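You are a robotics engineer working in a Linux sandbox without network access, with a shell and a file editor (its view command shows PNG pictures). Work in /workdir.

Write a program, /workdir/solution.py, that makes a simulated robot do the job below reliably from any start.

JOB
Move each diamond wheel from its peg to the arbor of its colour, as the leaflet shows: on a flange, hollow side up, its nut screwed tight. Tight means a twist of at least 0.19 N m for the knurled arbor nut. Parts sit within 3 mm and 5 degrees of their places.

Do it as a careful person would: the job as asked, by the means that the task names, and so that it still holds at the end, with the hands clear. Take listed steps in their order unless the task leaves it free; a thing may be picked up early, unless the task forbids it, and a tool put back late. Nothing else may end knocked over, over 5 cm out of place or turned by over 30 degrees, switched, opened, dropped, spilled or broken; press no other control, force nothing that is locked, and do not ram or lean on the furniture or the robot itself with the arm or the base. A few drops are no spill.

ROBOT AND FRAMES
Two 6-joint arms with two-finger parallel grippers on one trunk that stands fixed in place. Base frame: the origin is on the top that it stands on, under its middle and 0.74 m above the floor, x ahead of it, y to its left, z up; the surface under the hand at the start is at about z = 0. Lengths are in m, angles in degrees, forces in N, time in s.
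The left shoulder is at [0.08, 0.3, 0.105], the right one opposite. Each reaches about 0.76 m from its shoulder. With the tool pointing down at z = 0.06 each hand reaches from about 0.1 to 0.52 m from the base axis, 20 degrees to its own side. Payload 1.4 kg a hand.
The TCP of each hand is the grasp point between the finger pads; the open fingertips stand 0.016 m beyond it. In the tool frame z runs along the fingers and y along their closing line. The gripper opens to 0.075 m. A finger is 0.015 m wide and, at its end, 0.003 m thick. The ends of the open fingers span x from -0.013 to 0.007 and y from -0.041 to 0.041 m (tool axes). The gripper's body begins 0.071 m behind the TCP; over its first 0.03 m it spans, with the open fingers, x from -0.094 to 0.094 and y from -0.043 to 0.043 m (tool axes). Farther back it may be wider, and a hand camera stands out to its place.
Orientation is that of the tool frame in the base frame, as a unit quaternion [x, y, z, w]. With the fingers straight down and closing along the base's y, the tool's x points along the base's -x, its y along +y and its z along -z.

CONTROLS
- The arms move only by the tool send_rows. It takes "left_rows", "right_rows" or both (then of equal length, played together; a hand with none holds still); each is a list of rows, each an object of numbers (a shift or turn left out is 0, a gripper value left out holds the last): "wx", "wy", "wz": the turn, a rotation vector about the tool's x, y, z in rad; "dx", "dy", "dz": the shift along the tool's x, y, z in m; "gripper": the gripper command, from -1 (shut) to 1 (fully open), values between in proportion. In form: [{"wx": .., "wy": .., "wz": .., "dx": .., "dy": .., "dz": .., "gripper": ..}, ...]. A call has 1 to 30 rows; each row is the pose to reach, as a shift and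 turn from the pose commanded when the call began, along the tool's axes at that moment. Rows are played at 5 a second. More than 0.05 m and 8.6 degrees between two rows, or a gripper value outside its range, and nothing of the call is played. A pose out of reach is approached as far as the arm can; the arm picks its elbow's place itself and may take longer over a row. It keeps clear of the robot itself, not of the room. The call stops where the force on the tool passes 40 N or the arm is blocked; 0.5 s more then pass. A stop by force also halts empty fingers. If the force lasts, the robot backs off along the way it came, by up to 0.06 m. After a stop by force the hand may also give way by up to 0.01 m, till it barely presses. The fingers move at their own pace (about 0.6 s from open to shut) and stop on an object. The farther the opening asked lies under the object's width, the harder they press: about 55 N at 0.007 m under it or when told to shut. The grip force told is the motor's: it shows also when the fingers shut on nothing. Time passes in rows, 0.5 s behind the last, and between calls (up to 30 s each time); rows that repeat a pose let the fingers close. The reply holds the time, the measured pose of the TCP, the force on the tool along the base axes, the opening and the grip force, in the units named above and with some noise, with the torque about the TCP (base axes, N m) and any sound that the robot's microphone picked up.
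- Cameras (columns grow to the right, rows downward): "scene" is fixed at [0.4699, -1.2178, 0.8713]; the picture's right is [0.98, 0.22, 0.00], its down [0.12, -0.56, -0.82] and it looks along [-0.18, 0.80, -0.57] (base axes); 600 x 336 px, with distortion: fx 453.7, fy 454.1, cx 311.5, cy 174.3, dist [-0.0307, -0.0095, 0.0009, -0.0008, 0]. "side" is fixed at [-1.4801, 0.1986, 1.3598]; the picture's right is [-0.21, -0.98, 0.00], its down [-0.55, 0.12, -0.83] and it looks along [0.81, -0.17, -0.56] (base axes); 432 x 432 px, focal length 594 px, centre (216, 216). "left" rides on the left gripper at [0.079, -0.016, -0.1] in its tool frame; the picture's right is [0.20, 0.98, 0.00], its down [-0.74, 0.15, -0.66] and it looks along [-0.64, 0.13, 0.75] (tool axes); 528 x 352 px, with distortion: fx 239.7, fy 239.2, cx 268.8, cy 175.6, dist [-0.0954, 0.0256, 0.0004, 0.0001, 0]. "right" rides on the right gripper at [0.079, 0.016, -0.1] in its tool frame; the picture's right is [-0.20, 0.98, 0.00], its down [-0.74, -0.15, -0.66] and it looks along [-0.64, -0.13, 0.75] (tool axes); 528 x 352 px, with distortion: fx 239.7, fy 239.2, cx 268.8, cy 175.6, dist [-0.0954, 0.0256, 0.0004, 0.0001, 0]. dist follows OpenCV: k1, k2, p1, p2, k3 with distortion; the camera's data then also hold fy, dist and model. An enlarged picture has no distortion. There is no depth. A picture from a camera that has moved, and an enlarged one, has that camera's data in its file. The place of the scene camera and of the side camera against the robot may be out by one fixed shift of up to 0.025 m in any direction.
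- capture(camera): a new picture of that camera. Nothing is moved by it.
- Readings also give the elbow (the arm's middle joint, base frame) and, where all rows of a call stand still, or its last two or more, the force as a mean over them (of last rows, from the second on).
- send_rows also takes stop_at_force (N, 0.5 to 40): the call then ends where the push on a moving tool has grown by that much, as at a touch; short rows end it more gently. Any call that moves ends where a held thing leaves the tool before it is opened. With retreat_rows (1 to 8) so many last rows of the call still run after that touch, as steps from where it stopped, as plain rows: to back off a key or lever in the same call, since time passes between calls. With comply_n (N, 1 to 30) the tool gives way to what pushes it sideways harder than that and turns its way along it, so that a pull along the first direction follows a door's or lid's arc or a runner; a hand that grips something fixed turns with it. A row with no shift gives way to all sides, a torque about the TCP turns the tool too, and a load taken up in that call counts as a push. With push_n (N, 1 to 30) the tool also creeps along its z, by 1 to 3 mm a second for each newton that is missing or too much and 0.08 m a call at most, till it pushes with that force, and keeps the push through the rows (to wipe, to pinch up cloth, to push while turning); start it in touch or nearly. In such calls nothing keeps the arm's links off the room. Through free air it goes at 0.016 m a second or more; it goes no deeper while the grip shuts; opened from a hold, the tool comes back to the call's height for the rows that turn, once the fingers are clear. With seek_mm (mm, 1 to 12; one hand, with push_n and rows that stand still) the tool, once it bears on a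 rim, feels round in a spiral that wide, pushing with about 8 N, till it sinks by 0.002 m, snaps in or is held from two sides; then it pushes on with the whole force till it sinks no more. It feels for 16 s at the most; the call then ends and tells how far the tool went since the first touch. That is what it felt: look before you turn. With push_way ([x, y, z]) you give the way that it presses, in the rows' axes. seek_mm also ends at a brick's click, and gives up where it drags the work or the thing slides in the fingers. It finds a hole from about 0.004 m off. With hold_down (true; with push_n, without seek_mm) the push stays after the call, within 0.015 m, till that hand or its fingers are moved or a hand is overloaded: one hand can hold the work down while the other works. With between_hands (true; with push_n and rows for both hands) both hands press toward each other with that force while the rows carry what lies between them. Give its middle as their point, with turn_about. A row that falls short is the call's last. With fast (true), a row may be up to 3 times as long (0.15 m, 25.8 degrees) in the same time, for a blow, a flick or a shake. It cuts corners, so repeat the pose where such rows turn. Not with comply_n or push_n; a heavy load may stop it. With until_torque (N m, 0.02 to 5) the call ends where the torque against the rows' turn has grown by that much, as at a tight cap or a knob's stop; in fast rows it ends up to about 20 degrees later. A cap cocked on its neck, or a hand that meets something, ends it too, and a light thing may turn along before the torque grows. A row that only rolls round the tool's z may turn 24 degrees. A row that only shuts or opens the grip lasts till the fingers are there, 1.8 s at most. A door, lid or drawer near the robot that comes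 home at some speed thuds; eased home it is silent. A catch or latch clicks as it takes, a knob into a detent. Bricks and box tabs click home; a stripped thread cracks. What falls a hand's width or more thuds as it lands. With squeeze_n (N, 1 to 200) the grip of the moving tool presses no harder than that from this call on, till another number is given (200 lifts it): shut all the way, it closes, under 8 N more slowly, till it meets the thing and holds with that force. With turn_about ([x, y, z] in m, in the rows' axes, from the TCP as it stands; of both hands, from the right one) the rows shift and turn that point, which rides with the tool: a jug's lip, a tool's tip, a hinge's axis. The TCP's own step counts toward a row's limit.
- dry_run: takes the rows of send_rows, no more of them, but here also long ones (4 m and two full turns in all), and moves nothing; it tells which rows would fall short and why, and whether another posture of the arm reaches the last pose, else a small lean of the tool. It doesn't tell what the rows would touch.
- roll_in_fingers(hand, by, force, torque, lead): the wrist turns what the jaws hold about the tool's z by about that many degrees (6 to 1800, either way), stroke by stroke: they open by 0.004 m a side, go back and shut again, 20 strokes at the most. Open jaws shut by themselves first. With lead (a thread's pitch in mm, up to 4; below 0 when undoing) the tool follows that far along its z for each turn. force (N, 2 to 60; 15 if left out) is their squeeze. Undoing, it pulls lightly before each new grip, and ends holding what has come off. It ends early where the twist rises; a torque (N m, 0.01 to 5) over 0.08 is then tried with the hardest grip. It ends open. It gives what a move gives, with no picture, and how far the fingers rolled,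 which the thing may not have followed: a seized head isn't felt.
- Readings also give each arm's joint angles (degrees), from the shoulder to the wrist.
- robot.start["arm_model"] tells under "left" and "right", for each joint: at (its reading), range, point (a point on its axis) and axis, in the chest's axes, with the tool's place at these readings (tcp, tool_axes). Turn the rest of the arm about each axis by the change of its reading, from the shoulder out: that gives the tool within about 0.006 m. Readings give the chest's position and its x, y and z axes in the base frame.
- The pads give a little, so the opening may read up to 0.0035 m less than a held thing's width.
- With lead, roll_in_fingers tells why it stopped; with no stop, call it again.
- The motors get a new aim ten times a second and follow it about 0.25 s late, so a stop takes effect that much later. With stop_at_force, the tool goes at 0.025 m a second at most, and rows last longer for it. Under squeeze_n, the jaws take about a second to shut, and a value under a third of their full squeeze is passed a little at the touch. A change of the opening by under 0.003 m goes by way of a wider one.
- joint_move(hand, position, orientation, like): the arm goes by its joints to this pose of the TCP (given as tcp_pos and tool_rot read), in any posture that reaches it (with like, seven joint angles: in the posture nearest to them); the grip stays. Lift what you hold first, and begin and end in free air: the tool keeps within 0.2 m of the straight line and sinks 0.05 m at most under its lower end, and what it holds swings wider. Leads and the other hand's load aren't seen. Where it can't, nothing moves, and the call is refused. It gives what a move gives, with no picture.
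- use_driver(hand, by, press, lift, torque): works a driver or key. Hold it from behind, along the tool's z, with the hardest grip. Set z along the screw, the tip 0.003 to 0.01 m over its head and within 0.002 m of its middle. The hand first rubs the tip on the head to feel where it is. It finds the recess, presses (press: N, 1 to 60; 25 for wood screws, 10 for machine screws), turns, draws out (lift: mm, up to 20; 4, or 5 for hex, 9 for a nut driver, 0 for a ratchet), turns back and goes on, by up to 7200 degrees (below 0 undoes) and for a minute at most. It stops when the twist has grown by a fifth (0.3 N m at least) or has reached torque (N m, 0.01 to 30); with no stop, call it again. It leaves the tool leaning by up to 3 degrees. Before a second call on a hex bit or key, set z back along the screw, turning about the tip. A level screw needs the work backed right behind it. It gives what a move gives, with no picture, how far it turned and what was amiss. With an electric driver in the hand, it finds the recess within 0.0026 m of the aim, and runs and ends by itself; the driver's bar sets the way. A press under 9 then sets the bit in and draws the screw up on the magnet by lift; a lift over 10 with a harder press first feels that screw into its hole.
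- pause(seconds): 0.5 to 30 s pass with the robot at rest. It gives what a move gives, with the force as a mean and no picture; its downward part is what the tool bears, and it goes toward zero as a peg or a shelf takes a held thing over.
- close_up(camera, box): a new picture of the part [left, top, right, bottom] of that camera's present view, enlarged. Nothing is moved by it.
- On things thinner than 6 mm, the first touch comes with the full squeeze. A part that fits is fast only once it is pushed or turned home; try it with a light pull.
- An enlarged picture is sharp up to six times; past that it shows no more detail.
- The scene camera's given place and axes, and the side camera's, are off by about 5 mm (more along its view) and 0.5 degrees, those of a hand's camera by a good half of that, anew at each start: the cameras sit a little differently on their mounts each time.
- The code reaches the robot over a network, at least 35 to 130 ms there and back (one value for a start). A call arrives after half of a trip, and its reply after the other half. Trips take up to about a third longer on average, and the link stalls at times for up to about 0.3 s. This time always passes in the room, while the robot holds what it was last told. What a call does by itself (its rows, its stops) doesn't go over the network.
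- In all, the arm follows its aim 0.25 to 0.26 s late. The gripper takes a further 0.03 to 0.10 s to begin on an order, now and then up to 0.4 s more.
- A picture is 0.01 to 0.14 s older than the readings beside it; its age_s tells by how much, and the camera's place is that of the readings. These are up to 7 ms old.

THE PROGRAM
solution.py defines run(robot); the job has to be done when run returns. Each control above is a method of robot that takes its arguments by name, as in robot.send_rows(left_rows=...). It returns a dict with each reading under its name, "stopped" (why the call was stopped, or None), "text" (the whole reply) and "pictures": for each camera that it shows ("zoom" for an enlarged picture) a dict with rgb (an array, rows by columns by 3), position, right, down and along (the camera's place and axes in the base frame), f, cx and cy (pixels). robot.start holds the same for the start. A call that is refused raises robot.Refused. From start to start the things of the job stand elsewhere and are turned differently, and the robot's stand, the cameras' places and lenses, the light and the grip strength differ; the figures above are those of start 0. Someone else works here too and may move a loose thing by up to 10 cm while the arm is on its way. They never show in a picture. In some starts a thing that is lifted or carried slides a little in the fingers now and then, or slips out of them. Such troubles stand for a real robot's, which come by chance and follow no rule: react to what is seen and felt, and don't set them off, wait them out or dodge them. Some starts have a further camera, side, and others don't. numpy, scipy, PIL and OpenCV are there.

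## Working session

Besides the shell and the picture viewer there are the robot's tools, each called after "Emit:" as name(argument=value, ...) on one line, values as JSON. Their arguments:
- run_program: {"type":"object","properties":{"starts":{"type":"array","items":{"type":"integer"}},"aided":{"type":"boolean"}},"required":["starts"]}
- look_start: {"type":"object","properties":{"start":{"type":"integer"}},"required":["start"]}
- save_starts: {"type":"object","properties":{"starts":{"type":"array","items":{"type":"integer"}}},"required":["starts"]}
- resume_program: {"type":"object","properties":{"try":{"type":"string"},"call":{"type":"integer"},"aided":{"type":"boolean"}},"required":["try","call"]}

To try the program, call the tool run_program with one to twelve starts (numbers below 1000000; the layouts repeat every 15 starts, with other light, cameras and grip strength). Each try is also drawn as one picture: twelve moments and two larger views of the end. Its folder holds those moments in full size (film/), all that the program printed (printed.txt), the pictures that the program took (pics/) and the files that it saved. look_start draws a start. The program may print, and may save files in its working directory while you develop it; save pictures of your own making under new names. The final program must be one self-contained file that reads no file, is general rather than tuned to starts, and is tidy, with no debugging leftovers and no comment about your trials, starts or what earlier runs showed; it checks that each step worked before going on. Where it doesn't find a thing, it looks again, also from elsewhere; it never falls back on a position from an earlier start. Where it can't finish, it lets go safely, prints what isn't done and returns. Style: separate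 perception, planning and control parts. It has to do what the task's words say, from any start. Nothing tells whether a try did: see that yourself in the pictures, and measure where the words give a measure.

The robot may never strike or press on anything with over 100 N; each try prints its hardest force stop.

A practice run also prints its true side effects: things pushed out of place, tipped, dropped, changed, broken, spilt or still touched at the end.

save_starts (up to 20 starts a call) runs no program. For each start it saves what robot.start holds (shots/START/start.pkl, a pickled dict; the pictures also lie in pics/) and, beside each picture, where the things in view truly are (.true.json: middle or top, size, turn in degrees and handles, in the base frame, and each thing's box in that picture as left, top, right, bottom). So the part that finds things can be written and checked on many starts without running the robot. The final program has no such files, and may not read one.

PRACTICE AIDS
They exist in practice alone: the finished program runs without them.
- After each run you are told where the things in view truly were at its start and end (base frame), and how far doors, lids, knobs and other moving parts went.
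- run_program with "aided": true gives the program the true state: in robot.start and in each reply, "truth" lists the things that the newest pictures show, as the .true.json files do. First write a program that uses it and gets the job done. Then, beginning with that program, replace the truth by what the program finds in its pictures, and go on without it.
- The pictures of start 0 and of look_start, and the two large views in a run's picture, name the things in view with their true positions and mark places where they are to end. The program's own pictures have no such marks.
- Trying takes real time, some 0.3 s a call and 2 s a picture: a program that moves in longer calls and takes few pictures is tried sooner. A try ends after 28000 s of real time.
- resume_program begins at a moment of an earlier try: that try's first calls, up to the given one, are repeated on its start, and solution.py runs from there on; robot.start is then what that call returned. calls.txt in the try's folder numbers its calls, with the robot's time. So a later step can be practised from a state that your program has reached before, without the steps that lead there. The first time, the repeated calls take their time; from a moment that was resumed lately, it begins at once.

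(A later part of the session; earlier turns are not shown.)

```bash
cd /workdir && cat src/55_motion.py src/60_grips.py
```

```text
# ------------------------------------------------------------------- planning: motions

# Balls (x, y, z, radius) in millimetres that cover a finger, from its inner face, and the gripper.
FINGER_BALLS = np.array([(x, y, z, r) for z, y, r, xs in (
    (13.3, 1.5, 2.2, (-4, 0, 4.3)), (6, 2, 3.5, (-9, -3, 3.5)), (-4, 2.5, 5, (-15, -6, 2.5)),
    (-17, 4, 7.5, (-26, -13, 1)), (-34, 8, 12, (-40, -21, -2)), (-56, 11, 18, (-58, -32, -7))) for x in xs])
PALM_BALLS = np.array([(x, y, z, r) for x, z, r in ((-86, -72, 20), (-70, -94, 33), (-28, -94, 33)) for y in (-32, 0, 32)]
                      + [(-44, 0, -128, 40), (-44, 0, -166, 46), (5, 0, -118, 18), (45, 0, -112, 18)])
CLEAR = 12 * MM                      # kept free round the arm while it travels
BODY_MARGIN = 20 * MM                # more round the robot's own body
CRUISE = 58 * MM                     # above anything that lies loose on the bench


def spaced(corners, step):
    """Joints along a chain of corners, at most that far apart."""
    parts = [np.linspace(a, b, 2 + int(abs(b - a).max() / step))[1:] for a, b in zip(corners, corners[1:])]
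    return np.vstack([corners[0]] + parts)


def travel(a, b):
    """Roughly how far the hand goes between two postures."""
    return length((a - b) * (0.35, 0.3, 0.25, 0.15, 0.12, 0.05))


def cheapest_way(cost):
    """The nodes from the first to the second of a graph; none if they are not joined."""
    reached, before = dijkstra(cost, indices=1, return_predecessors=True)
    way = [0] if np.isfinite(reached[0]) else []
    while way and way[-1] != 1:
        way.append(before[way[-1]])
    return way


class Mover:
    """Finds free postures and routes for one arm."""

    def __init__(self, room, name, model):
        self.room, self.name, self.model = room, name, model
        self.other_arm = np.zeros((0, 3)), np.zeros(0)
        self.shunned = []            # postures that have failed

    def hand_balls(self, opening, load=None):
        """Centres in the tool's frame and radii; load is a held part with its pose in that frame."""
        balls = [FINGER_BALLS * (1, side, 1, 1) * MM + (0, side * opening / 2, 0, 0) for side in (1, -1)]
        balls += [PALM_BALLS * MM, np.r_[carry(self.model.mount, (0, 0, -0.012)), 0.026]]
        if load:
            balls.append(np.pad(carry(load[1], load[0].shape.skin), ((0, 0), (0, 1))))
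        balls = np.vstack(balls)
        return balls[:, :3], balls[:, 3]

    def balls(self, joints, hand, as_read=False):
        """Balls that cover the arm, the hand's last: in the room, or where the robot itself takes them to be."""
        links = [FEET[self.name] @ link for link in link_poses(joints)] if as_read else self.model.links(joints)
        shoulder, elbow, wrist, knuckle = (link[..., :3, 3] for link in links[1:5])
        crook = elbow - 0.06 * links[2][..., :3, 0]
        motor = knuckle - 0.055 * links[3][..., :3, 0]
        rods = (shoulder, elbow, (0.3, 0.55, 0.8, 1)), (crook, wrist, (0.1, 0.35, 0.6, 0.8, 1)), (wrist, motor, (1,))
        arm = np.stack([a + t * (b - a) for a, b, along in rods for t in along], -2)
        held = hand[0] @ np.swapaxes(links[5][..., :3, :3], -1, -2) + links[5][..., None, :3, 3]
        return np.concatenate([arm, held], -2), np.r_[np.full(arm.shape[-2], 0.048), hand[1]]

    def clearance(self, joints, hand, ignore=(), bench=0.0):
        """For each posture, the least room round the arm; for the fingertips the bench counts as lower by that much."""
        centres, radii = self.balls(joints, hand)
        room = np.minimum(self.room.distance(centres, ignore), centres[..., 2] + bench * (radii < 6 * MM)) - radii
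        upper_arm, rest = centres[..., :3, :], centres[..., 3:, :]
        as_read = self.balls(joints, hand, as_read=True)[0][..., 3:, :]
        body = np.minimum(trunk_distance(local(self.room.stand, rest)), trunk_distance(as_read))
        for centre, size in zip(*self.other_arm):
            if size > 0.015:
                body = np.minimum(body, length(rest - centre) - size - 0.02)
        body = np.where(radii[3:] > 0, body - radii[3:], np.inf)
        body = np.maximum(0.45 * (body - 2 * MM), body - BODY_MARGIN)
        own = length(rest[..., 7:, None, :] - upper_arm[..., None, :, :]).min(-1) - 0.05 - radii[10:]
        failed = travel(joints[..., None, :], np.reshape(self.shunned, (-1, 6))) - (12 + 4 * len(self.shunned)) * MM
        return np.concatenate([room[..., 2:], body, own, failed], -1).min(-1)

    def height(self, joints, hand):
        """For each posture, how high the lowest point of the hand and its load is."""
        centres, radii = self.balls(joints, hand)
        return (centres[..., 2] - radii)[..., 10:].min(-1)

    def lifted(self, joints):
        """Postures with the hand raised from this one, or drawn in."""
        tool = self.model.tool(joints)
        across = self.model.links(joints)[1][:3, 1]
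        tries = [nudge(tool, np.r_[-tilt * DEG * across, 0, 0, rise])
                 for rise in (0.025, 0.05, 0.085) for tilt in (0, 10, 22)]
        drawn_in = np.r_[joints[0], np.array((-35, 80, 70, 0)) * DEG, joints[5]]
        return np.vstack([self.model.joints_for(np.array(tries)), np.linspace(joints, drawn_in, 4)[1:]])

    def route(self, start, goal, hand, ignore=()):
        """Corners of a short way between two postures that keeps clear, or None."""
        random = np.random.default_rng(0)
        ends = np.vstack([self.lifted(start), self.lifted(goal)])
        ends = np.vstack([start, goal, ends[joint_room(ends) > 2 * DEG]])
        mix = random.random((220, 1))
        more = ends[random.integers(len(ends), size=220)] * mix + ends[random.integers(len(ends), size=220)] * (1 - mix)
        more += random.normal((0, -8, 0, -6, 0, 0), (12, 12, 12, 12, 5, 25), (220, 6)) * DEG * 2 * random.random((220, 1))
        drops = self.height(more[::2], hand) - CRUISE - random.uniform(0.005, 0.06, 110)
        more[::2] = self.model.joints_for(pose(at=-UP * drops[:, None]) @ self.model.tool(more[::2]))
        more = more[joint_room(more) > 2 * DEG]
        nodes = np.vstack([ends, more[self.clearance(more, hand, ignore) > 2 * CLEAR]])
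        tight = np.minimum(self.clearance(nodes[:2], hand, ignore), CLEAR) - 1.5 * MM
        cost = travel(nodes[:, None], nodes) + 0.03 + self.fall(nodes, hand)
        cost = (cost + cost.T) / 2
        checked = np.zeros(cost.shape, bool)
        for patience in range(200, 0, -1):
            way = cheapest_way(cost)
            legs = [(a, b) for a, b in zip(way, way[1:]) if not checked[a, b]]
            if not legs or (patience < 170 and cheapest_way(np.where(checked, cost, np.inf))):
                break
            for a, b in legs:
                checked[a, b] = checked[b, a] = True
                cost[a, b] = cost[b, a] = cost[a, b] + self.toll(nodes[[a, b]], nodes[:2], tight, hand, ignore)
        way = cheapest_way(np.where(checked, cost, np.inf))
        return nodes[way] if way else None

    def toll(self, leg, ends, tight, hand, ignore):
        """The extra cost of a leg for going low or near things; the route's ends may be tight."""
        joints = spaced(leg, 2 * DEG)
        room = self.clearance(joints, hand, ignore)
        needed = np.minimum((tight + 0.25 * travel(joints[:, None], ends)).min(1), CLEAR)
        if (room < needed).any():
            return np.inf
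        rates = 4 * (self.height(joints, hand) < CRUISE) + 3 * np.clip(2 - room / CLEAR, 0, 1) + 10 * self.fall(joints, hand)
        return length(np.diff(self.model.tool(joints)[:, :2, 3], axis=0)) @ rates[1:]

    def fall(self, joints, hand):
        """A cost for holding a part higher than it has to go."""
        return 2 * np.maximum(self.height(joints, hand) - STUD_TOP - 2 * CLEAR, 0) * (hand[1] == 0).any()

    def rest_posture(self):
        """A high posture, with the upper arm upright, that faces away from the arbors."""
        postures = np.array([(swing, 0, 42, 82, 0, 0) for swing in range(-90, 91, 15)]) * DEG
        room = np.minimum(self.clearance(postures, self.hand_balls(FULL_OPENING)), 0.04)
        return postures[np.argmax(20 * room + length(self.model.tool(postures)[:, :2, 3]) - 0.1 * abs(postures[:, 0]))]

    def viewpoint(self, points, weights, random):
        """A free posture from which the hand's camera sees much of some points, from a new angle."""
        postures = random.uniform((-100, -25, 50, 35, -40, -105), (100, 50, 120, 78, 40, 105), (1500, 6)) * DEG
        tools = self.model.tool(postures)
        postures = postures[(abs(tools[:, 2, 3] - 0.21) < 0.08) & (tools[:, 2, 2] < -0.6)]
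        postures = postures[self.clearance(postures, self.hand_balls(FULL_OPENING)) > 0.045]
        cameras = self.model.tool(postures) @ self.model.lens()
        shown = np.array([well_shown(camera, points) for camera in cameras])
        earlier = np.array([reading for reading, *_ in self.model.sightings if reading is not None]).reshape(-1, 6)
        novelty = 0.3 + length(postures[:, None, 3:] - earlier[-4:, 3:]).min(1, initial=1)
        best = np.argsort(-novelty * (shown @ weights))[:8]
        gains = [novelty[i] * weights[shown[i]] @ self.room.in_sight(points[shown[i]], cameras[i, :3, 3]) for i in best]
        return postures[best[np.argmax(gains)]]

# --------------------------------------------------------------------- planning: grips

Grip = namedtuple("Grip", "hold width opening tilt")     # hold: the part's pose in the tool's frame
Reach = namedtuple("Reach", "cost grip place opening way joints")    # way: back from the place, per unit of height
Goal = namedtuple("Goal", "pose rise arbor")
Transfer = namedtuple("Transfer", "cost arm pick goal")
MOUNTING_TILT = 31 * DEG
RESTING_LEANS = 0, np.pi / 2, np.pi  # upright, on its side, upside down
PICK_RISE = 32 * MM
HOVER = 15 * MM                      # of a held part over a stud


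def touches_of(part, tilt):
    """Where fingers at a tilt in degrees meet a part: its spot, the tool's spot, width and opening, in millimetres."""
    if part.kind == "nut":
        return [((0, 0, 35 if abs(tilt) < 110 else 30), (0, 0, 4), 38, 62)]
    if part.kind == "flange" and abs(tilt) <= 55:
        return [((0, 0, 3 + 6.2 * abs(np.sin(tilt * DEG)) + 4.8 * np.cos(tilt * DEG)), (0, 0, 10.5), 50, 75)]
    if part.kind == "wheel" and -20 <= tilt <= 50:                   # astride its wall
        rim = np.interp(tilt, (-20, 0, 25, 50), (6, 0.5, 1.5, 4.5))
        return [((0, side * 34, 28), (-2, 0, rim), 8, 24) for side in (1, -1)]
    if part.kind == "wheel" and tilt <= -135:                        # from its back, one fingertip in the bore
        return [((0, side * 22, 0), (0, 0, 9), 27, 41) for side in (1, -1)]
    return []


def grips_of(part):
    """The ways to hold a part: across it, the least tilted first, and from face to face.

    A tilt above zero brings the camera's side of the hand down.
    """
    across = [Grip(hinge(1, (180 + tilt) * DEG, np.array(pad) * MM) @ shift(*-np.array(spot) * MM),
                   width * MM, opening * MM, tilt * DEG)
              for tilt in sorted(range(-180, 180, 5), key=abs) for spot, pad, width, opening in touches_of(part, tilt)]
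    radius, height = part.shape.radius, part.shape.height
    return across + [Grip(hinge(0, np.pi / 2, (0, height / 2, radius - 3 * MM)), height, height + 0.022, np.pi / 2)]


def reaches(mover, grip, place, rise, ignore=(), spare=2 * MM):
    """The ways for the hand to come to a part at a place, best first.

    It comes straight down or, where the part leans far over, along its fingers.
    The part is round, so that any turn of it about its own axis will do.
    """
    places = place @ hinge(2, np.arange(0, 360, 7.5) * DEG)
    tools = places @ inverse(grip.hold)
    downward = (tools[:, 2, 2] < -0.55) & (abs(tools[:, 2, 1]) < 0.45)
    if not downward.any():
        return []
    places, tools = places[downward], tools[downward]
    ways = np.where(lean(place) > 35 * DEG, tools[:, :3, 2] / tools[:, 2:3, 2], UP)
    joints = mover.model.joints_for(pose(at=np.linspace(0, rise * ways, 3, axis=1)) @ tools[:, None])
    slack = joint_room(joints).min(1)
    usable = np.flatnonzero(slack > 2.5 * DEG)
    found = {}
    for share in (0.4, 0.65, 1):
        opening = grip.width + share * (grip.opening - grip.width)
        room = mover.clearance(joints[usable], mover.hand_balls(opening), ignore, 8 * MM).min(1) if len(usable) else usable
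        for i, free in zip(usable, room):
            cost = (3 * (1 + tools[i, 2, 2]) + 4 * abs(tools[i, 2, 1]) + 0.1 * joints[i, 0, 5] ** 2
                    + max(0, 1 - slack[i] / (8 * DEG)) + 2 * max(0, 1 - free / (10 * MM)) + (1 - share) ** 2 * 2)
            if free > spare and cost < found.get(i, (np.inf,))[0]:
                found[i] = Reach(cost, grip, places[i], opening, ways[i], joints[i, -1])
        usable = usable[room > spare]
    return sorted(found.values(), key=lambda reach: reach.cost)


def best_picks(mover, part, place, new_lean, most_tilt):
    """The best few ways to take a part, each with another grip, so that the tool can give it a new lean."""
    picks = []
    for grip in grips_of(part):
        tilt = abs(abs(grip.tilt) - new_lean)
        later = 0.5 * tilt + 3 * (1 - np.cos(tilt))
        least = later + 3 * (1 - np.cos(abs(grip.tilt) - lean(place)))
        if tilt <= most_tilt and all(least < pick.cost + 0.5 for pick in picks):
            picks += [pick._replace(cost=pick.cost + later) for pick in reaches(mover, grip, place, PICK_RISE, [part])[:1]]
    return sorted(picks, key=lambda pick: pick.cost)[:6]


def arbor_goal(part, arbor):
    """Where a part is let go on an arbor, and from how far above it comes."""
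    height = THREAD_TOP if part.kind == "nut" else SEATS[part.kind]
    return Goal(shift(z=height) @ arbor.pose, STUD_TOP + HOVER - height, arbor)


def plan_direct(arm, part, place, goal):
    """The best way for an arm to bring a part from a place to an arbor, or None."""
    options = [Transfer(pick.cost + put.cost, arm, pick, goal)
               for pick in best_picks(arm.mover, part, place, 0, MOUNTING_TILT)
               for put in reaches(arm.mover, pick.grip, goal.pose, goal.rise, [part])[:1]]
    return min(options, key=lambda option: option.cost, default=None)


def free_spots(room, part, arms):
    """Free places on the bench that are handy for all those arms, the handiest first."""
    spots = level_grid((-0.42, -0.24), (0.34, 0.26), 0, 0.02).reshape(-1, 3)
    free = np.min([room.distance(spots + UP * z, [part]) for z in (5 * MM, 35 * MM)], 0) - part.shape.radius
    cost = sum((length(spots - arm.model.foot[:3, 3]) - 0.3) ** 2 for arm in arms)
    cost += 0.03 * length(spots - part.at) - 0.3 * np.minimum(free, 0.06)
    chosen = []
    for i in np.argsort(cost):
        if free[i] > 0.025 and len(chosen) < 12 and all(length(spots[i] - spot) > 0.06 for spot in chosen):
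            chosen.append(spots[i])
    return chosen


def stops(mover, part, grip, spots, new_lean):
    """How a grip can leave a part at some spots of the bench, leaning by that much: cost, goal and resting place.

    One that was upside down is let go just short of its side, and tips over by itself.
    """
    def lying(spot, heading, angle):
        turn = hinge(2, heading * DEG) @ hinge(0, angle) @ shift(z=-part.shape.height / 2)
        return shift(*spot - UP * carry(turn, part.shape.skin)[:, 2].min()) @ turn

    on_side = np.sin(new_lean) > 0.1
    short = 10 * DEG * (on_side and abs(grip.tilt) > 110 * DEG)
    for spot, heading in itertools.product(spots, range(0, 360, 30 if on_side else 360)):
        goal = Goal(lying(spot, heading, new_lean + short), PICK_RISE, None)
        for way in reaches(mover, grip, goal.pose, goal.rise, [part])[:1]:
            yield way.cost, goal, lying(spot, heading, new_lean)


def plan_stopover(room, arms, part, place, goal, new_lean):
    """A move of a part from a place to one on the bench from which it can go on to a goal, or None."""
    def onward(stop):
        if new_lean:
            return plan_stopover(room, arms[:1], part, stop, goal, new_lean - np.pi / 2)
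        return plan_direct(arms[0], part, stop, goal)

    picks = [(pick.cost + 1.5 * rank, arm, pick) for rank, arm in enumerate(arms)
             for pick in best_picks(arm.mover, part, place, new_lean, 56 * DEG)]
    for cost, arm, pick in sorted(picks, key=lambda option: option[0]):
        options = []
        for put_cost, stop, resting in stops(arm.mover, part, pick.grip, free_spots(room, part, {arm, arms[0]}), new_lean):
            later = onward(resting)
            if later:
                options.append(Transfer(cost + put_cost + later.cost, arm, pick, stop))
            if len(options) > 5 * np.sin(new_lean):                  # on its side, the heading matters
                break
        if options:
            return min(options, key=lambda option: option.cost)
    return None


def plan_transfer(room, arms, part, arbor):
    """The next move of a part on its way to an arbor, or None. The first arm is the one that works at the arbors.

    The part goes straight there, or else to a handier place, turned as far upright as it can be.
    """
    goal = arbor_goal(part, arbor)
    transfer = plan_direct(arms[0], part, part.pose, goal)
    for new_lean in RESTING_LEANS:
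        if not transfer and new_lean < lean(part.pose) + 50 * DEG:
            transfer = plan_stopover(room, arms, part, part.pose, goal, new_lean)
    return transfer or plan_direct(arms[1], part, part.pose, goal)


def plan_put_down(room, arm):
    """A free place on the bench for the held part: upright, if the grip allows it."""
    part, hold = arm.load
    for new_lean in RESTING_LEANS:
        for _, stop, _ in stops(arm.mover, part, arm.grip._replace(hold=hold), free_spots(room, part, [arm]), new_lean):
            return stop
    arm.mover.shunned.clear()
    raise Setback(f"there is no place to put the {part} down")


def plan_stroke(mover, nut, arbor):
    """A grip on a seated nut, and its turns from the start of the longest stroke to its end."""
    best = []
    for grip in grips_of(nut)[:7]:
        ways = sorted(reaches(mover, grip, shift(z=SEATS["nut"]) @ arbor.pose, 8 * MM, [nut]), key=lambda way: way.joints[5])
        breaks = [i for i in range(1, len(ways)) if ways[i].joints[5] - ways[i - 1].joints[5] > 12 * DEG]
        for first, last in zip([0] + breaks, breaks + [len(ways)]):
            best = max(best, ways[first:last], key=len)
        if len(best) >= 20:
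            break
    spare = max(0, len(best) - 27) // 2
    return best[spare:len(best) - spare]
```

```bash
cd /workdir && cat src/70_arm.py
```

```text
# ------------------------------------------------------------------- control: the arms

def move_joints(robot, hand, joints):
    """Command a posture outright."""
    tool = FEET[hand] @ link_poses(joints)[-1]
    angles = joints / DEG * ((-1, 1, 1, 1, -1, -1) if hand == "left" else 1) + (0, 0, 0, 0, 90, 0)
    return robot.joint_move(hand=hand, position=tool[:3, 3].tolist(), like=np.insert(angles, 2, 0).tolist(),
                            orientation=Rotation.from_matrix(tool[:3, :3]).as_quat().tolist())


class Arm:
    """One arm: its readings, and moves that allow for the friction in its joints."""

    # About how far each motor's command leads its joint while it turns down, and up.
    LEAD = np.array([(-0.6, -1.55, -1.2, -1.15, -1.1, -0.8), (0.55, 1.1, 0.75, 1.5, 1.05, 0.85)]) * DEG

    def __init__(self, robot, name, room):
        self.robot, self.name = robot, name
        mount = inverse(tool_reading(robot.start, name)) @ camera_pose(robot.start["pictures"][name])
        self.model = Calibration(room.stand @ FEET[name], mount)
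        self.mover = Mover(room, name, self.model)
        self.lead = self.LEAD
        self.load = None             # the held part and its pose in the tool's frame
        self.grip = None             # the grip with which it was taken
        self.sense = np.zeros(6)
        self.read(robot.pause(seconds=0.5))
        self.command, self.in_step = self.reading, False

    def read(self, reply):
        self.reading = solve_joints(inverse(FEET[self.name]) @ tool_reading(reply, self.name))
        self.opening = reply[f"{self.name}_gripper_width"]
        self.twist = np.dot(reply[f"{self.name}_moment"], tool_reading(reply, self.name)[:3, 2])
        return reply

    @property
    def joints(self):
        return self.model.joints(self.reading, self.sense)

    @property
    def tool(self):
        return self.model.tool(self.joints)

    def balls(self):
        return self.mover.balls(self.joints, self.mover.hand_balls(self.opening))

    def holds(self):
        return self.opening > self.grip.width / 2

    def track_load(self):
        if self.load:
            self.load[0].pose = self.tool @ self.load[1]

    def relax(self):
        """After a stop, command the posture that the arm is in, so that rows have a known start."""
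        if not self.in_step:
            self.command = np.clip(self.reading, JOINT_LOW, JOINT_HIGH)
            with contextlib.suppress(self.robot.Refused):
                self.in_step = not self.read(move_joints(self.robot, self.name, self.command))["stopped"]
            if not self.in_step:
                self.command = self.reading

    def rows(self, commands, **grip):
        moves = gap(np.eye(4), inverse(link_poses(self.command)[-1]) @ link_poses(commands)[-1])
        return {f"{self.name}_rows": [dict(zip(("wx", "wy", "wz", "dx", "dy", "dz"), move), **grip) for move in moves.tolist()]}

    def play(self, commands, opening=None, **options):
        """Send the motors through commanded postures. Gives why the arm stopped early, or None."""
        self.relax()
        commands = np.vstack([self.command, np.clip(commands, JOINT_LOW - (0, 0, 2 * DEG, 0, 0, 0), JOINT_HIGH)])
        tools = link_poses(commands)[-1]
        steps = gap(tools[:-1], tools[1:])
        pieces = 1 + np.maximum(length(steps[:, :3]) / (8 * DEG), length(steps[:, 3:]) / 0.045).astype(int)
        commands = np.vstack([np.linspace(a, b, n + 1)[1:] for a, b, n in zip(commands, commands[1:], pieces)])
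        grip = {} if opening is None else {"gripper": float(np.clip(2 * opening / FULL_OPENING - 1, -1, 1))}
        for batch in np.array_split(commands, -(-len(commands) // 30)):
            reply = self.read(self.robot.send_rows(**self.rows(batch, **grip), **options))
            self.command = batch[-1]
            if reply["stopped"] or "out of reach" in reply["text"]:
                self.in_step = False
                return reply["stopped"] or "out of reach"
        return None

    def rehearse(self, corners):
        """Ask the robot whether a way keeps clear of its body. Where it does not is shunned."""
        self.relax()
        path = spaced([self.command, *corners], 2 * DEG)
        path = path[travel(path, self.command) > 0.02]
        if not len(path):
            return True
        path = path[np.linspace(0, len(path) - 1, min(len(path), 30)).astype(int)]
        short = re.search(r"row (\d+): the arm would meet", self.robot.dry_run(**self.rows(path))["text"])
        if short:
            self.mover.shunned.append(path[int(short[1]) - 1])
        return not short

    def paced(self, corners, stride):
        """Postures for rows along a chain of corners, gently started and ended."""
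        path = spaced([self.joints, *corners], 0.5 * DEG)
        tools = self.model.tool(path)
        steps = gap(tools[:-1], tools[1:])
        covered = np.r_[0, np.cumsum(np.maximum(length(steps[:, 3:]), 0.25 * length(steps[:, :3])) + 1e-9)]
        ramp = np.arange(1, 4 + int(covered[-1] / stride))
        pace = np.cumsum(np.minimum(np.minimum(ramp / 2, ramp[::-1] / 4), 1))
        return np.stack([np.interp(covered[-1] * pace / pace[-1], covered, joint) for joint in path.T], -1)

    def follow(self, corners, stride, opening=None, free=True):
        """Go through postures, each joint led by what its friction takes, and come to rest.

        Where the move is free of contact, what it misses by corrects the leads.
        """
        resting = self.lead.mean(0)
        joints, sense, commands = self.joints, np.zeros(6), []
        for wanted in self.paced(corners, stride):
            turning = abs(wanted - joints) > 0.08 * DEG
            sense, joints = np.where(turning, np.sign(wanted - joints), sense), np.where(turning, wanted, joints)
            commands.append(joints + np.choose(sense.astype(int) + 1, (self.lead[0], resting, self.lead[1])))
        before = self.reading
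        stopped = self.play(commands + commands[-1:] * 3 + [joints + resting], opening)
        self.sense = np.where((sense != 0) & (abs(self.reading - before) > 0.15 * DEG), sense, self.sense)
        if stopped:
            raise Setback(f"the {self.name} arm was stopped: {stopped}")
        if free:
            miss = np.clip(joints - self.joints, -0.8 * DEG, 0.8 * DEG)
            miss *= np.where(abs(self.reading - before) < DEG, 1, 0.6)
            self.lead = self.LEAD + np.clip(self.lead - self.LEAD + [sense < 0, sense > 0] * miss, -1.2 * DEG, 1.2 * DEG)

    def travel_to(self, joints, opening=None, onward=()):
        """Go to a posture by a free way, if the robot will also go onward from there as given."""
        hand = self.mover.hand_balls(max(self.opening, opening or 0), self.load)
        for _ in range(5):
            route = self.mover.route(self.joints, joints, hand)
            if route is not None and self.rehearse([*route[1:], *onward]):
                return self.follow(route[1:], 0.02 if self.load else 0.035, opening)
            if route is None or travel(np.array([joints, *onward]), self.mover.shunned[-1]).min() < 0.03:
                break
        self.mover.shunned.append(joints)
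        raise Setback(f"the {self.name} arm finds no free way")

    def slide_to(self, tool, free=True):
        """Take the tool along a straight line."""
        line = nudge(self.tool, np.linspace(0, 1, 9)[1:, None] * gap(self.tool, tool))
        joints = self.model.joints_for(line)
        if joint_room(joints[-1]) < -3 * DEG:
            raise Setback(f"the {self.name} arm cannot reach")
        self.follow(joints, 0.009, free=free)

    def rise(self, height, way=UP):
        """Lift the tool along a straight line or, at the end of the arm's reach, by the shoulder."""
        above = shift(*height * way) @ self.tool
        if joint_room(self.model.joints_for(above)) > -DEG:
            self.slide_to(above, free=False)
        else:
            self.follow([self.raised(height)], 0.009, free=False)

    def raised(self, height):
        """The posture with the tool higher by that much, through the shoulder alone."""
        return self.joints + np.eye(6)[1] * height / min(self.swings(0 * UP)[1, 2], -0.1)

    def swings(self, point):
        """How a point of the tool's frame moves with each joint."""
        return (self.model.tool(self.joints + 1e-4 * np.eye(6)) @ np.r_[point, 1] - self.tool @ np.r_[point, 1])[:, :3] / 1e-4

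    def trim(self, point, target, across, along):
        """Bring a point of the tool's frame to a target: across by the wrist, up or down by the shoulder."""
        used, stalls, nearest = [1, 3, 4], 0, np.inf
        for _ in range(8):
            swings, before, miss = self.swings(point)[used], self.reading, target - carry(self.tool, point)
            turns, nearest = np.linalg.solve(swings.T, miss), min(nearest, length(miss))
            turns *= abs(turns) * length(swings) > (along, across, across)
            turns[1:] *= turns[0] * swings[0, 2] < 3 * MM            # when too low, up first
            if not turns.any() or stalls > 2 or length(miss) > nearest + 5 * MM:
                break
            self.follow([self.joints + np.clip(turns, -3 * DEG, 3 * DEG) @ np.eye(6)[used]], 0.005)
            stalls = (stalls + 1) * (abs(self.reading - before).max() < 0.2 * DEG)

    def set_jaws(self, opening, **options):
        self.play([self.command] * (5 if options else 2), opening, **options)
```

```bash
cd /workdir && cat src/80_job.py
```

```text
# ----------------------------------------------------------------- control: the skills

def upright_at(arm, point, wanted=UP):
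    """The tool's pose that puts the held part's foot at a point, with its axis as wanted."""
    part = arm.tool @ arm.load[1]
    part = nudge(part, np.r_[np.cross(part[:3, 2], wanted), point - part[:3, 3]])
    return part @ inverse(arm.load[1])


class Skills:
    """What one hand does with a part: take it, put it down, set it on an arbor, screw it tight."""

    def __init__(self, room, eyes, arm):
        self.room, self.eyes, self.arm = room, eyes, arm

    def approach(self, reach):
        """Travel to the posture from which the hand is to come down."""
        arm = self.arm
        arm.travel_to(reach.joints, onward=[arm.model.joints_for(reach.place @ inverse(reach.grip.hold))])
        if abs(arm.joints - reach.joints).max() > 2.8 * DEG:
            arm.mover.shunned.append(reach.joints)
            raise Setback(f"a joint of the {arm.name} arm fell short")

    def take(self, part, pick):
        """Take a part as planned. Tells whether it still lay as the plan has it."""
        arm = self.arm
        arm.set_jaws(pick.opening)
        self.approach(pick)
        missing = len(self.room.missing)
        if not self.eyes.measure(arm, part) or len(self.room.missing) > missing or part.seat in self.room.arbors:
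            return False
        turn, moved = np.cross(pick.place[:3, 2], part.pose[:3, 2]), part.at - pick.place[:3, 3]
        tool = nudge(pick.place, np.r_[turn, moved]) @ inverse(pick.grip.hold)
        if length(moved) > 6 * MM or length(turn) > 6 * DEG:
            return False
        pads = np.array((0, 0, 0.01))
        arm.trim(pads, carry(tool, pads) + pick.way * PICK_RISE, 2.5 * MM, 12 * MM)
        arm.slide_to(shift(*pick.way * 2.5 * MM) @ tool)
        arm.trim(pads, carry(tool, pads), 1.2 * MM, 1.3 * MM)
        arm.mover.shunned.append(arm.model.joints_for(tool))         # should this fail, try another way next
        arrived = length(carry(arm.tool, pads) - carry(tool, pads)) < 5 * MM
        if arrived:
            arm.set_jaws(0, squeeze_n=200)
        if not arrived or abs(arm.opening - pick.grip.width) > 4 * MM:
            arm.set_jaws(pick.opening)
            arm.rise(PICK_RISE, pick.way)
            raise Setback(f"the fingers did not close on the {part}")
        arm.mover.shunned.clear()
        hold = inverse(arm.tool) @ part.pose
        hold = nudge(hold, np.r_[np.cross(hold[:3, 2], hold[:3, 2] * (1, 0, 1)), 0, pick.grip.hold[1, 3] - hold[1, 3], 0])
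        post = self.room.post_in(part)
        part.held, part.seat, arm.load, arm.grip = True, None, (part, hold), pick.grip
        arm.rise(max(PICK_RISE, post.shape.height + HOVER - part.at[2] if post else 0))
        return True

    def see_load(self, goal):
        part = self.arm.load[0]
        if not self.arm.holds():
            raise Setback(f"the {part} slipped out of the fingers")
        focus = [ball_round(goal.arbor.at + UP * 0.02, 0.04)] if goal.arbor else []
        if not self.eyes.measure_load(self.arm, focus) and goal.arbor:
            raise Setback(f"the {part} does not show clearly in the fingers")

    def put(self, goal):
        """Carry the held part to a goal, let it go there and see that it stays."""
        arm, part = self.arm, self.arm.load[0]
        for _ in range(3):
            hold = arm.load[1]
            ways = reaches(arm.mover, arm.grip._replace(hold=hold), goal.pose, goal.rise, spare=0)
            if not ways:
                raise Setback(f"the {part} cannot be put down as it is held")
            self.approach(ways[0])
            self.see_load(goal)
            if length(gap(hold, arm.load[1]) * (0.05, 0.05, 0.05, 1, 1, 1)) < 8 * MM:
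                break
        if goal.arbor:
            self.thread_on(goal)
        self.lower(goal)
        arm.set_jaws(ways[0].opening)
        arm.load = None
        self.room.place(part, goal.pose)
        if part.kind != "nut" or not goal.arbor:
            arm.rise(goal.rise, ways[0].way)
        if not self.eyes.measure(arm, part) or part.seat is not goal.arbor:
            raise Setback(f"the {part} did not come to rest as it should")

    def thread_on(self, goal):
        """Bring the held part's bore over the stud and down until the stud is inside."""
        arm, top = self.arm, goal.arbor.at + UP * STUD_TOP
        for aside in np.vstack([0 * UP, circle(4) * 1.3 * MM]) @ arm.tool[:3, :3].T * (1, 1, 0):
            arm.slide_to(upright_at(arm, top + UP * 8 * MM))
            self.see_load(goal)
            mouth = arm.load[1][:3, 3]
            sinking = arm.swings(mouth)[1]
            arm.trim(mouth, top + aside + sinking * 4.5 * MM / sinking[2], 0.6 * MM, 2 * MM)
            pressed = arm.raised((top - carry(arm.tool, mouth))[2] - 9 * MM)
            arm.follow([pressed], 3 * MM, free=False)
            for radius in (2 * MM, 5 * MM, 0):
                if carry(arm.tool, mouth)[2] < top[2] - 5 * MM:
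                    return
                if radius:
                    rocking = circle(8)[:, :2] * radius / length(arm.swings(mouth)[3:5]) @ np.eye(6)[3:5]
                    arm.follow([pressed, *(pressed + rocking), pressed], radius * 0.5, free=False)
            arm.rise(HOVER)
        raise Setback(f"the {arm.load[0]} did not go over the stud")

    def lower(self, goal):
        """Let the held part down until it is on its seat, or all but."""
        arm, foot = self.arm, goal.pose[:3, 3]
        for press in (0, 2 * MM, 4 * MM):
            arm.slide_to(upright_at(arm, foot - UP * press, goal.pose[:3, 2]), free=False)
            if (arm.tool @ arm.load[1])[2, 3] < foot[2] + 1.5 * MM:
                break

    def screw(self, nut):
        """Run a nut down its thread stroke by stroke, until it is on the wheel and stands the twist."""
        arm, arbor = self.arm, nut.seat
        ways = plan_stroke(arm.mover, nut, arbor)
        if len(ways) < 6:
            raise Setback("the hand has no room to turn the nut")
        hold, middle = ways[0].grip.hold, len(ways) // 2
        opening = ways[0].grip.width + 18 * MM

        def postures(height):
            return arm.model.joints_for(np.array([shift(z=height - SEATS["nut"]) @ way.place @ inverse(hold) for way in ways]))

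        def take_hold(index, height, squeeze):
            stroke = postures(height + MM)
            here = np.argmin(abs(stroke[:, 5] - arm.joints[5]))
            arm.follow(stroke[np.linspace(here, index, abs(here - index) + 1).round().astype(int)], 0.033)
            arm.trim(hold[:3, 3], arbor.at + UP * (height + MM), 1.8 * MM, 2.5 * MM)
            arm.set_jaws(0, squeeze_n=squeeze)
            if abs(arm.opening - ways[0].grip.width) > 4 * MM:
                arm.set_jaws(opening)
                raise Setback("the fingers did not close on the nut")

        if length(arm.tool[:3, 3] - carry(nut.pose, UP * 0.04)) > 0.012:
            above = reaches(arm.mover, ways[0].grip, nut.pose, PICK_RISE, [nut])
            if not above:
                raise Setback("the hand has no room above the nut")
            arm.travel_to(above[0].joints, opening)
            arm.slide_to(above[0].place @ inverse(hold))
        arm.set_jaws(opening)
        height = np.clip(nut.at[2], SEATS["nut"], THREAD_TOP)
        advance = THREAD_LEAD * (len(ways) - 1) / 48
        for _ in range(int(10 * MM / advance)):
            take_hold(0, height, TURNING_SQUEEZE)
            height = max(height - advance, SEATS["nut"])
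            arm.follow(postures(height - 1.5 * MM), 0.033, free=False)
            resisted = -arm.twist > 0.2
            arm.set_jaws(opening)
            if resisted:
                take_hold(middle - 1, height, 200)
                twist = self.test_twist(arbor)
                arm.set_jaws(opening)
                if twist > PROOF_TWIST:
                    break
        else:
            twist = 0
        arm.rise(PICK_RISE)
        self.room.place(nut, shift(z=height) @ arbor.pose)
        if not self.eyes.measure(arm, nut) or nut.seat is not arbor or nut.at[2] > SEATS["nut"] + 2.5 * MM:
            raise Setback("the nut did not come down on the wheel")
        if twist <= PROOF_TWIST:
            raise Setback("the nut did not get tight")
        nut.tight = True

    def test_twist(self, arbor):
        """Turn the held nut a little farther. Gives the twist that it stood."""
        arm = self.arm
        tool, offset = arm.tool, arm.command - arm.joints
        for turn in np.arange(4, 21, 2) * DEG:
            turned = arbor.pose @ hinge(2, -turn) @ inverse(arbor.pose) @ tool
            arm.play([arm.model.joints_for(turned) + offset] * 3)
            if -arm.twist > PROOF_TWIST:
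                break
        return -arm.twist


TURNING_SQUEEZE = 25                 # N: the pads slip on the knurl before the thread takes harm
PROOF_TWIST = 0.55                   # N m as read: the 0.19 asked for, the wrist's friction and a margin


# -------------------------------------------------------------------- control: the job

def first_look(pictures):
    """The room as some pictures show it, or None where the station does not show in them."""
    views = {name: View(picture) for name, picture in pictures.items()}
    cameras = {name: camera_pose(picture) for name, picture in pictures.items()}
    plate = find_plate(views.values(), cameras.values())
    if plate is None:
        return None
    room = Room(inverse(plate))
    shots = {name: Shot([views[name]], room.stand @ cameras[name], spread((3 if name in FEET else 1) * DEG, 19 * MM))
             for name in views}
    for arbor, colour in zip(room.arbors, colour_order(shots.values(), 0, 15 * MM)):
        arbor.colour = colour
    for peg, colour in zip(room.pegs, colour_order(shots.values(), PEG_ROW, 38 * MM)):
        room.missing.append(Body("wheel", WHEEL, None, colour))
        room.place(room.missing[0], shift(z=PEG_SEAT) @ peg.pose)
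    room.missing = [Body(kind, SHAPES[kind], None) for kind in ("nut", "flange") for _ in room.arbors]
    aligned = {}
    for name, shot in shots.items():
        camera = align_by_paint(views[name], shot.camera, shot.cov, room.bodies())
        fit = fit_scene(shot.views, camera, shot.cov, room.bodies(), 5 * MM)
        if sum(is_seen(fit, body) for body in room.bodies() if body.colour is not None) >= 2:
            aligned[name] = Shot(shot.views, fit.camera, fit.camera_cov)
    leaflet = find_leaflet([shot for name, shot in aligned.items() if name != "side"], room.leaflet.pose, (0.13, 0.056, 8 * DEG))
    if leaflet is None:
        return None
    plates = np.array([cameras[name] @ inverse(shot.camera) for name, shot in aligned.items()])
    row = np.array([0.1 if name in FEET else 1 for name in aligned]) @ plates[:, :3, 0]
    room.stand = inverse(hinge(2, np.arctan2(row[1], row[0]), plates[:, :3, 3].mean(0) * (1, 1, 0)))
    room.leaflet.pose = leaflet
    room.cameras = {name: shot[1:] for name, shot in aligned.items() if name not in FEET}
    return room


class Job:
    """The whole job: look round, then flanges, wheels and nuts, each step tried again if it fails."""

    def __init__(self, robot, room):
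        self.robot, self.room = robot, room
        self.arms = sorted((Arm(robot, name, room) for name in FEET), key=lambda arm: length(arm.model.foot[:2, 3]))
        self.eyes = Eyes(robot, room, self.arms)
        self.random = np.random.default_rng(0)
        self.working, self.awake = None, []
        self.setbacks = Counter()    # for each part, and for each kind when nothing could be done
        self.given_up = set()        # parts that a whole survey did not find

    def use(self, arm):
        """Make an arm the working one: the other goes to rest, and this one gets to know itself."""
        other = next(each for each in self.arms if each is not arm)
        if self.working is not arm:
            other.mover.other_arm = arm.balls()
            other.travel_to(other.mover.rest_posture())
            arm.mover.other_arm = other.balls()
            other.mover.other_arm = arm.mover.balls(arm.mover.rest_posture(), arm.mover.hand_balls(FULL_OPENING))
            self.working = arm
        if arm not in self.awake:
            self.wake(arm)
        return Skills(self.room, self.eyes, arm)

    def wake(self, arm):
        """Look at the station and at the fingers from several postures, to learn the arm's errors."""
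        marks = np.array([post.at + UP * 0.075 for post in self.room.arbors + self.room.pegs])
        views = fingers = 0
        for turn in range(10):
            arm.travel_to(arm.mover.viewpoint(marks, np.ones(len(marks)), self.random), (0.045, 0.025, 0.06)[turn % 3])
            known = len(arm.model.sightings)
            shot = self.eyes.look(arm)
            if len(arm.model.sightings) > known:
                views += 1
                self.eyes.review(shot)
                self.eyes.search(arm.name, shot)
            fingers += fingers < 3 and self.eyes.study_fingers(arm)
            if views >= 4 and (fingers >= 3 or turn >= 6):
                self.awake.append(arm)
                as_read = self.room.stand @ FEET[arm.name] @ link_poses(MIDDLE_POSTURE)[-1]
                self.room.stand = shift(*gap(as_read, arm.model.tool(MIDDLE_POSTURE))[3:5]) @ self.room.stand
                return
        raise Setback(f"the {arm.name} hand's camera does not see the station")

    def survey(self, enough):
        """Look over the bench, from one place after another, until enough has been found."""
        room, arm = self.room, self.use(self.working or self.arms[0]).arm
        cells = level_grid((-0.48, -0.3), (0.44, 0.38), 0.02, 0.03).reshape(-1, 3)
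        cells = cells[room.distance(cells) > 5 * MM]
        weights = sum(np.exp(-(length(cells - (0, 0.05, 0)) / 0.45) ** 2) if part.pose is None
                      else 0.1 + 10 * np.exp(-(length((cells - part.at)[:, :2]) / 0.11) ** 2) for part in room.missing)
        for turn in range(17):
            for name in room.cameras if turn % 4 == 3 and not enough() else ():
                self.eyes.overlook(name)
            if enough():
                return
            if turn in (9, 13):
                arm = self.use(next(each for each in self.arms if each is not arm)).arm
            if turn:
                arm.travel_to(arm.mover.viewpoint(cells, weights, self.random))
            shot = self.eyes.look(arm)
            self.eyes.search(arm.name, shot)
            if turn:
                weights = weights * np.where(well_shown(shot.camera, cells) & room.in_sight(cells, shot.camera[:3, 3]), 0.1, 1)

    def choices(self, kind):
        """Pairs of a loose part and an arbor that is ready for it, the most promising first."""
        room, below = self.room, list(SHAPES)[:list(SHAPES).index(kind)]
        arbors = [a for a in room.arbors if not room.on(a, kind) and all(room.on(a, lower) for lower in below)]
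        pairs = [(part, arbor) for part in room.all_of(kind) for arbor in arbors
                 if part.seat not in room.arbors and part.colour in (None, arbor.colour)]
        foot = self.arms[0].model.foot[:3, 3]

        def rank(pair):
            part, arbor = pair
            in_the_way = any(length((part.middle - each.at)[:2]) < 0.08 for each in room.arbors)
            return self.setbacks[part] - 3 * in_the_way, length(part.at - foot), -length(arbor.at - foot)

        return sorted(pairs, key=rank)

    def step(self, kind):
        """One piece of work towards having that kind of part on every arbor."""
        room = self.room
        for nut in room.all_of("nut") if kind == "nut" else ():
            if nut.seat in room.arbors and not nut.tight and self.setbacks[nut] < 8:
                self.setbacks[nut] += 1
                return self.use(self.arms[0]).screw(nut)
        if set(room.missing) - self.given_up:
            self.survey(lambda: not set(room.missing) - self.given_up)
            self.given_up = set(room.missing)
        for part, arbor in self.choices(kind):
            transfer = plan_transfer(room, self.arms, part, arbor)
            if transfer and transfer.arm not in self.awake:
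                return self.use(transfer.arm)
            if transfer:
                skills = self.use(transfer.arm)
                self.setbacks[part] += 1
                if skills.take(part, transfer.pick):
                    skills.put(transfer.goal)
                self.setbacks[part] -= 1
                return None
        self.start_afresh(kind)
        raise Setback(f"no {kind} can be brought to its arbor")

    def start_afresh(self, kind):
        """Forget what has failed, and where the loose parts of a kind lie."""
        self.setbacks[kind] += 1
        self.given_up = set()
        for arm in self.arms:
            arm.mover.shunned.clear()
        for part in self.room.all_of(kind):
            if not part.seat:
                self.room.lose(part)

    def recover(self):
        """After a setback: get the hand clear, and put down what it still holds."""
        arm = self.working
        if arm is None:
            return
        arm.track_load()
        if arm.load and not arm.holds():
            self.room.lose(arm.load[0])
            arm.load = None
        if not arm.load and arm.opening < 5 * MM:
            arm.set_jaws(0.02)
        low = arm.mover.height(arm.joints, arm.mover.hand_balls(arm.opening, arm.load))
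        if low < STUD_TOP + 5 * MM:
            arm.rise(STUD_TOP + HOVER - low)
        if arm.load:
            Skills(self.room, self.eyes, arm).put(plan_put_down(self.room, arm))

    def let_go(self):
        """Where nothing else helps: set the held part down on what is under it."""
        arm = self.working
        if arm and arm.load:
            way = arm.model.joints_for(pose(at=-UP * np.arange(0, 0.3, 2 * MM)[:, None]) @ arm.tool)
            free = (arm.mover.clearance(way, arm.mover.hand_balls(arm.opening, arm.load)) > 2 * MM) & (joint_room(way) > 0)
            if free[0]:
                with contextlib.suppress(Setback):
                    arm.follow(way[np.cumprod(free) > 0], 0.009, free=False)
            arm.set_jaws(arm.grip.opening)
            self.room.lose(arm.load[0])
            arm.load = None
        self.recover()

    def undone(self, kind):
        return [arbor for arbor in self.room.arbors
                if not self.room.on(arbor, kind) or (kind == "nut" and not self.room.on(arbor, kind).tight)]

    def attempt(self, action, *arguments):
        """Do something; if it fails, be it by a fit or a plan that has no solution, get the hand free again."""
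        for measure in (lambda: action(*arguments), self.recover, self.recover, self.recover, self.let_go):
            try:
                measure()
                return
            except (Setback, self.robot.Refused, ValueError, IndexError) as trouble:
                print(f"Setback: {trouble}.")

    def work(self):
        for name in self.room.cameras:
            self.attempt(self.eyes.overlook, name)
        self.attempt(self.survey, lambda: not self.room.missing)
        for kind in SHAPES:
            for _ in range(45):
                if not self.undone(kind) or self.setbacks[kind] > 2:
                    break
                self.attempt(self.step, kind)
        for arm in self.awake:
            self.attempt(arm.travel_to, arm.mover.rest_posture())
        for kind in SHAPES:
            for arbor in self.undone(kind):
                print(f"Not done: the {kind} of the {arbor}.")


def look_round(robot):
    """The room: from the first pictures or, failing that, from new ones with the hands raised and turned."""
    room = first_look(robot.start["pictures"])
    for roll in (0, 50, -50, 100, -100):
        if room is not None:
            break
        for hand in FEET:
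            swing = solve_joints(inverse(FEET[hand]) @ tool_reading(robot.start, hand))[0]
            with contextlib.suppress(robot.Refused):
                move_joints(robot, hand, np.r_[swing, np.array((-20, 85, 82, 0, roll)) * DEG])
        room = first_look({name: robot.capture(camera=name)["pictures"][name] for name in robot.start["pictures"]})
    return room


def run(robot):
    room = look_round(robot)
    if room is None:
        print("Not done: the arbors and the leaflet were not found, so nothing was mounted.")
    else:
        Job(robot, room).work()
```

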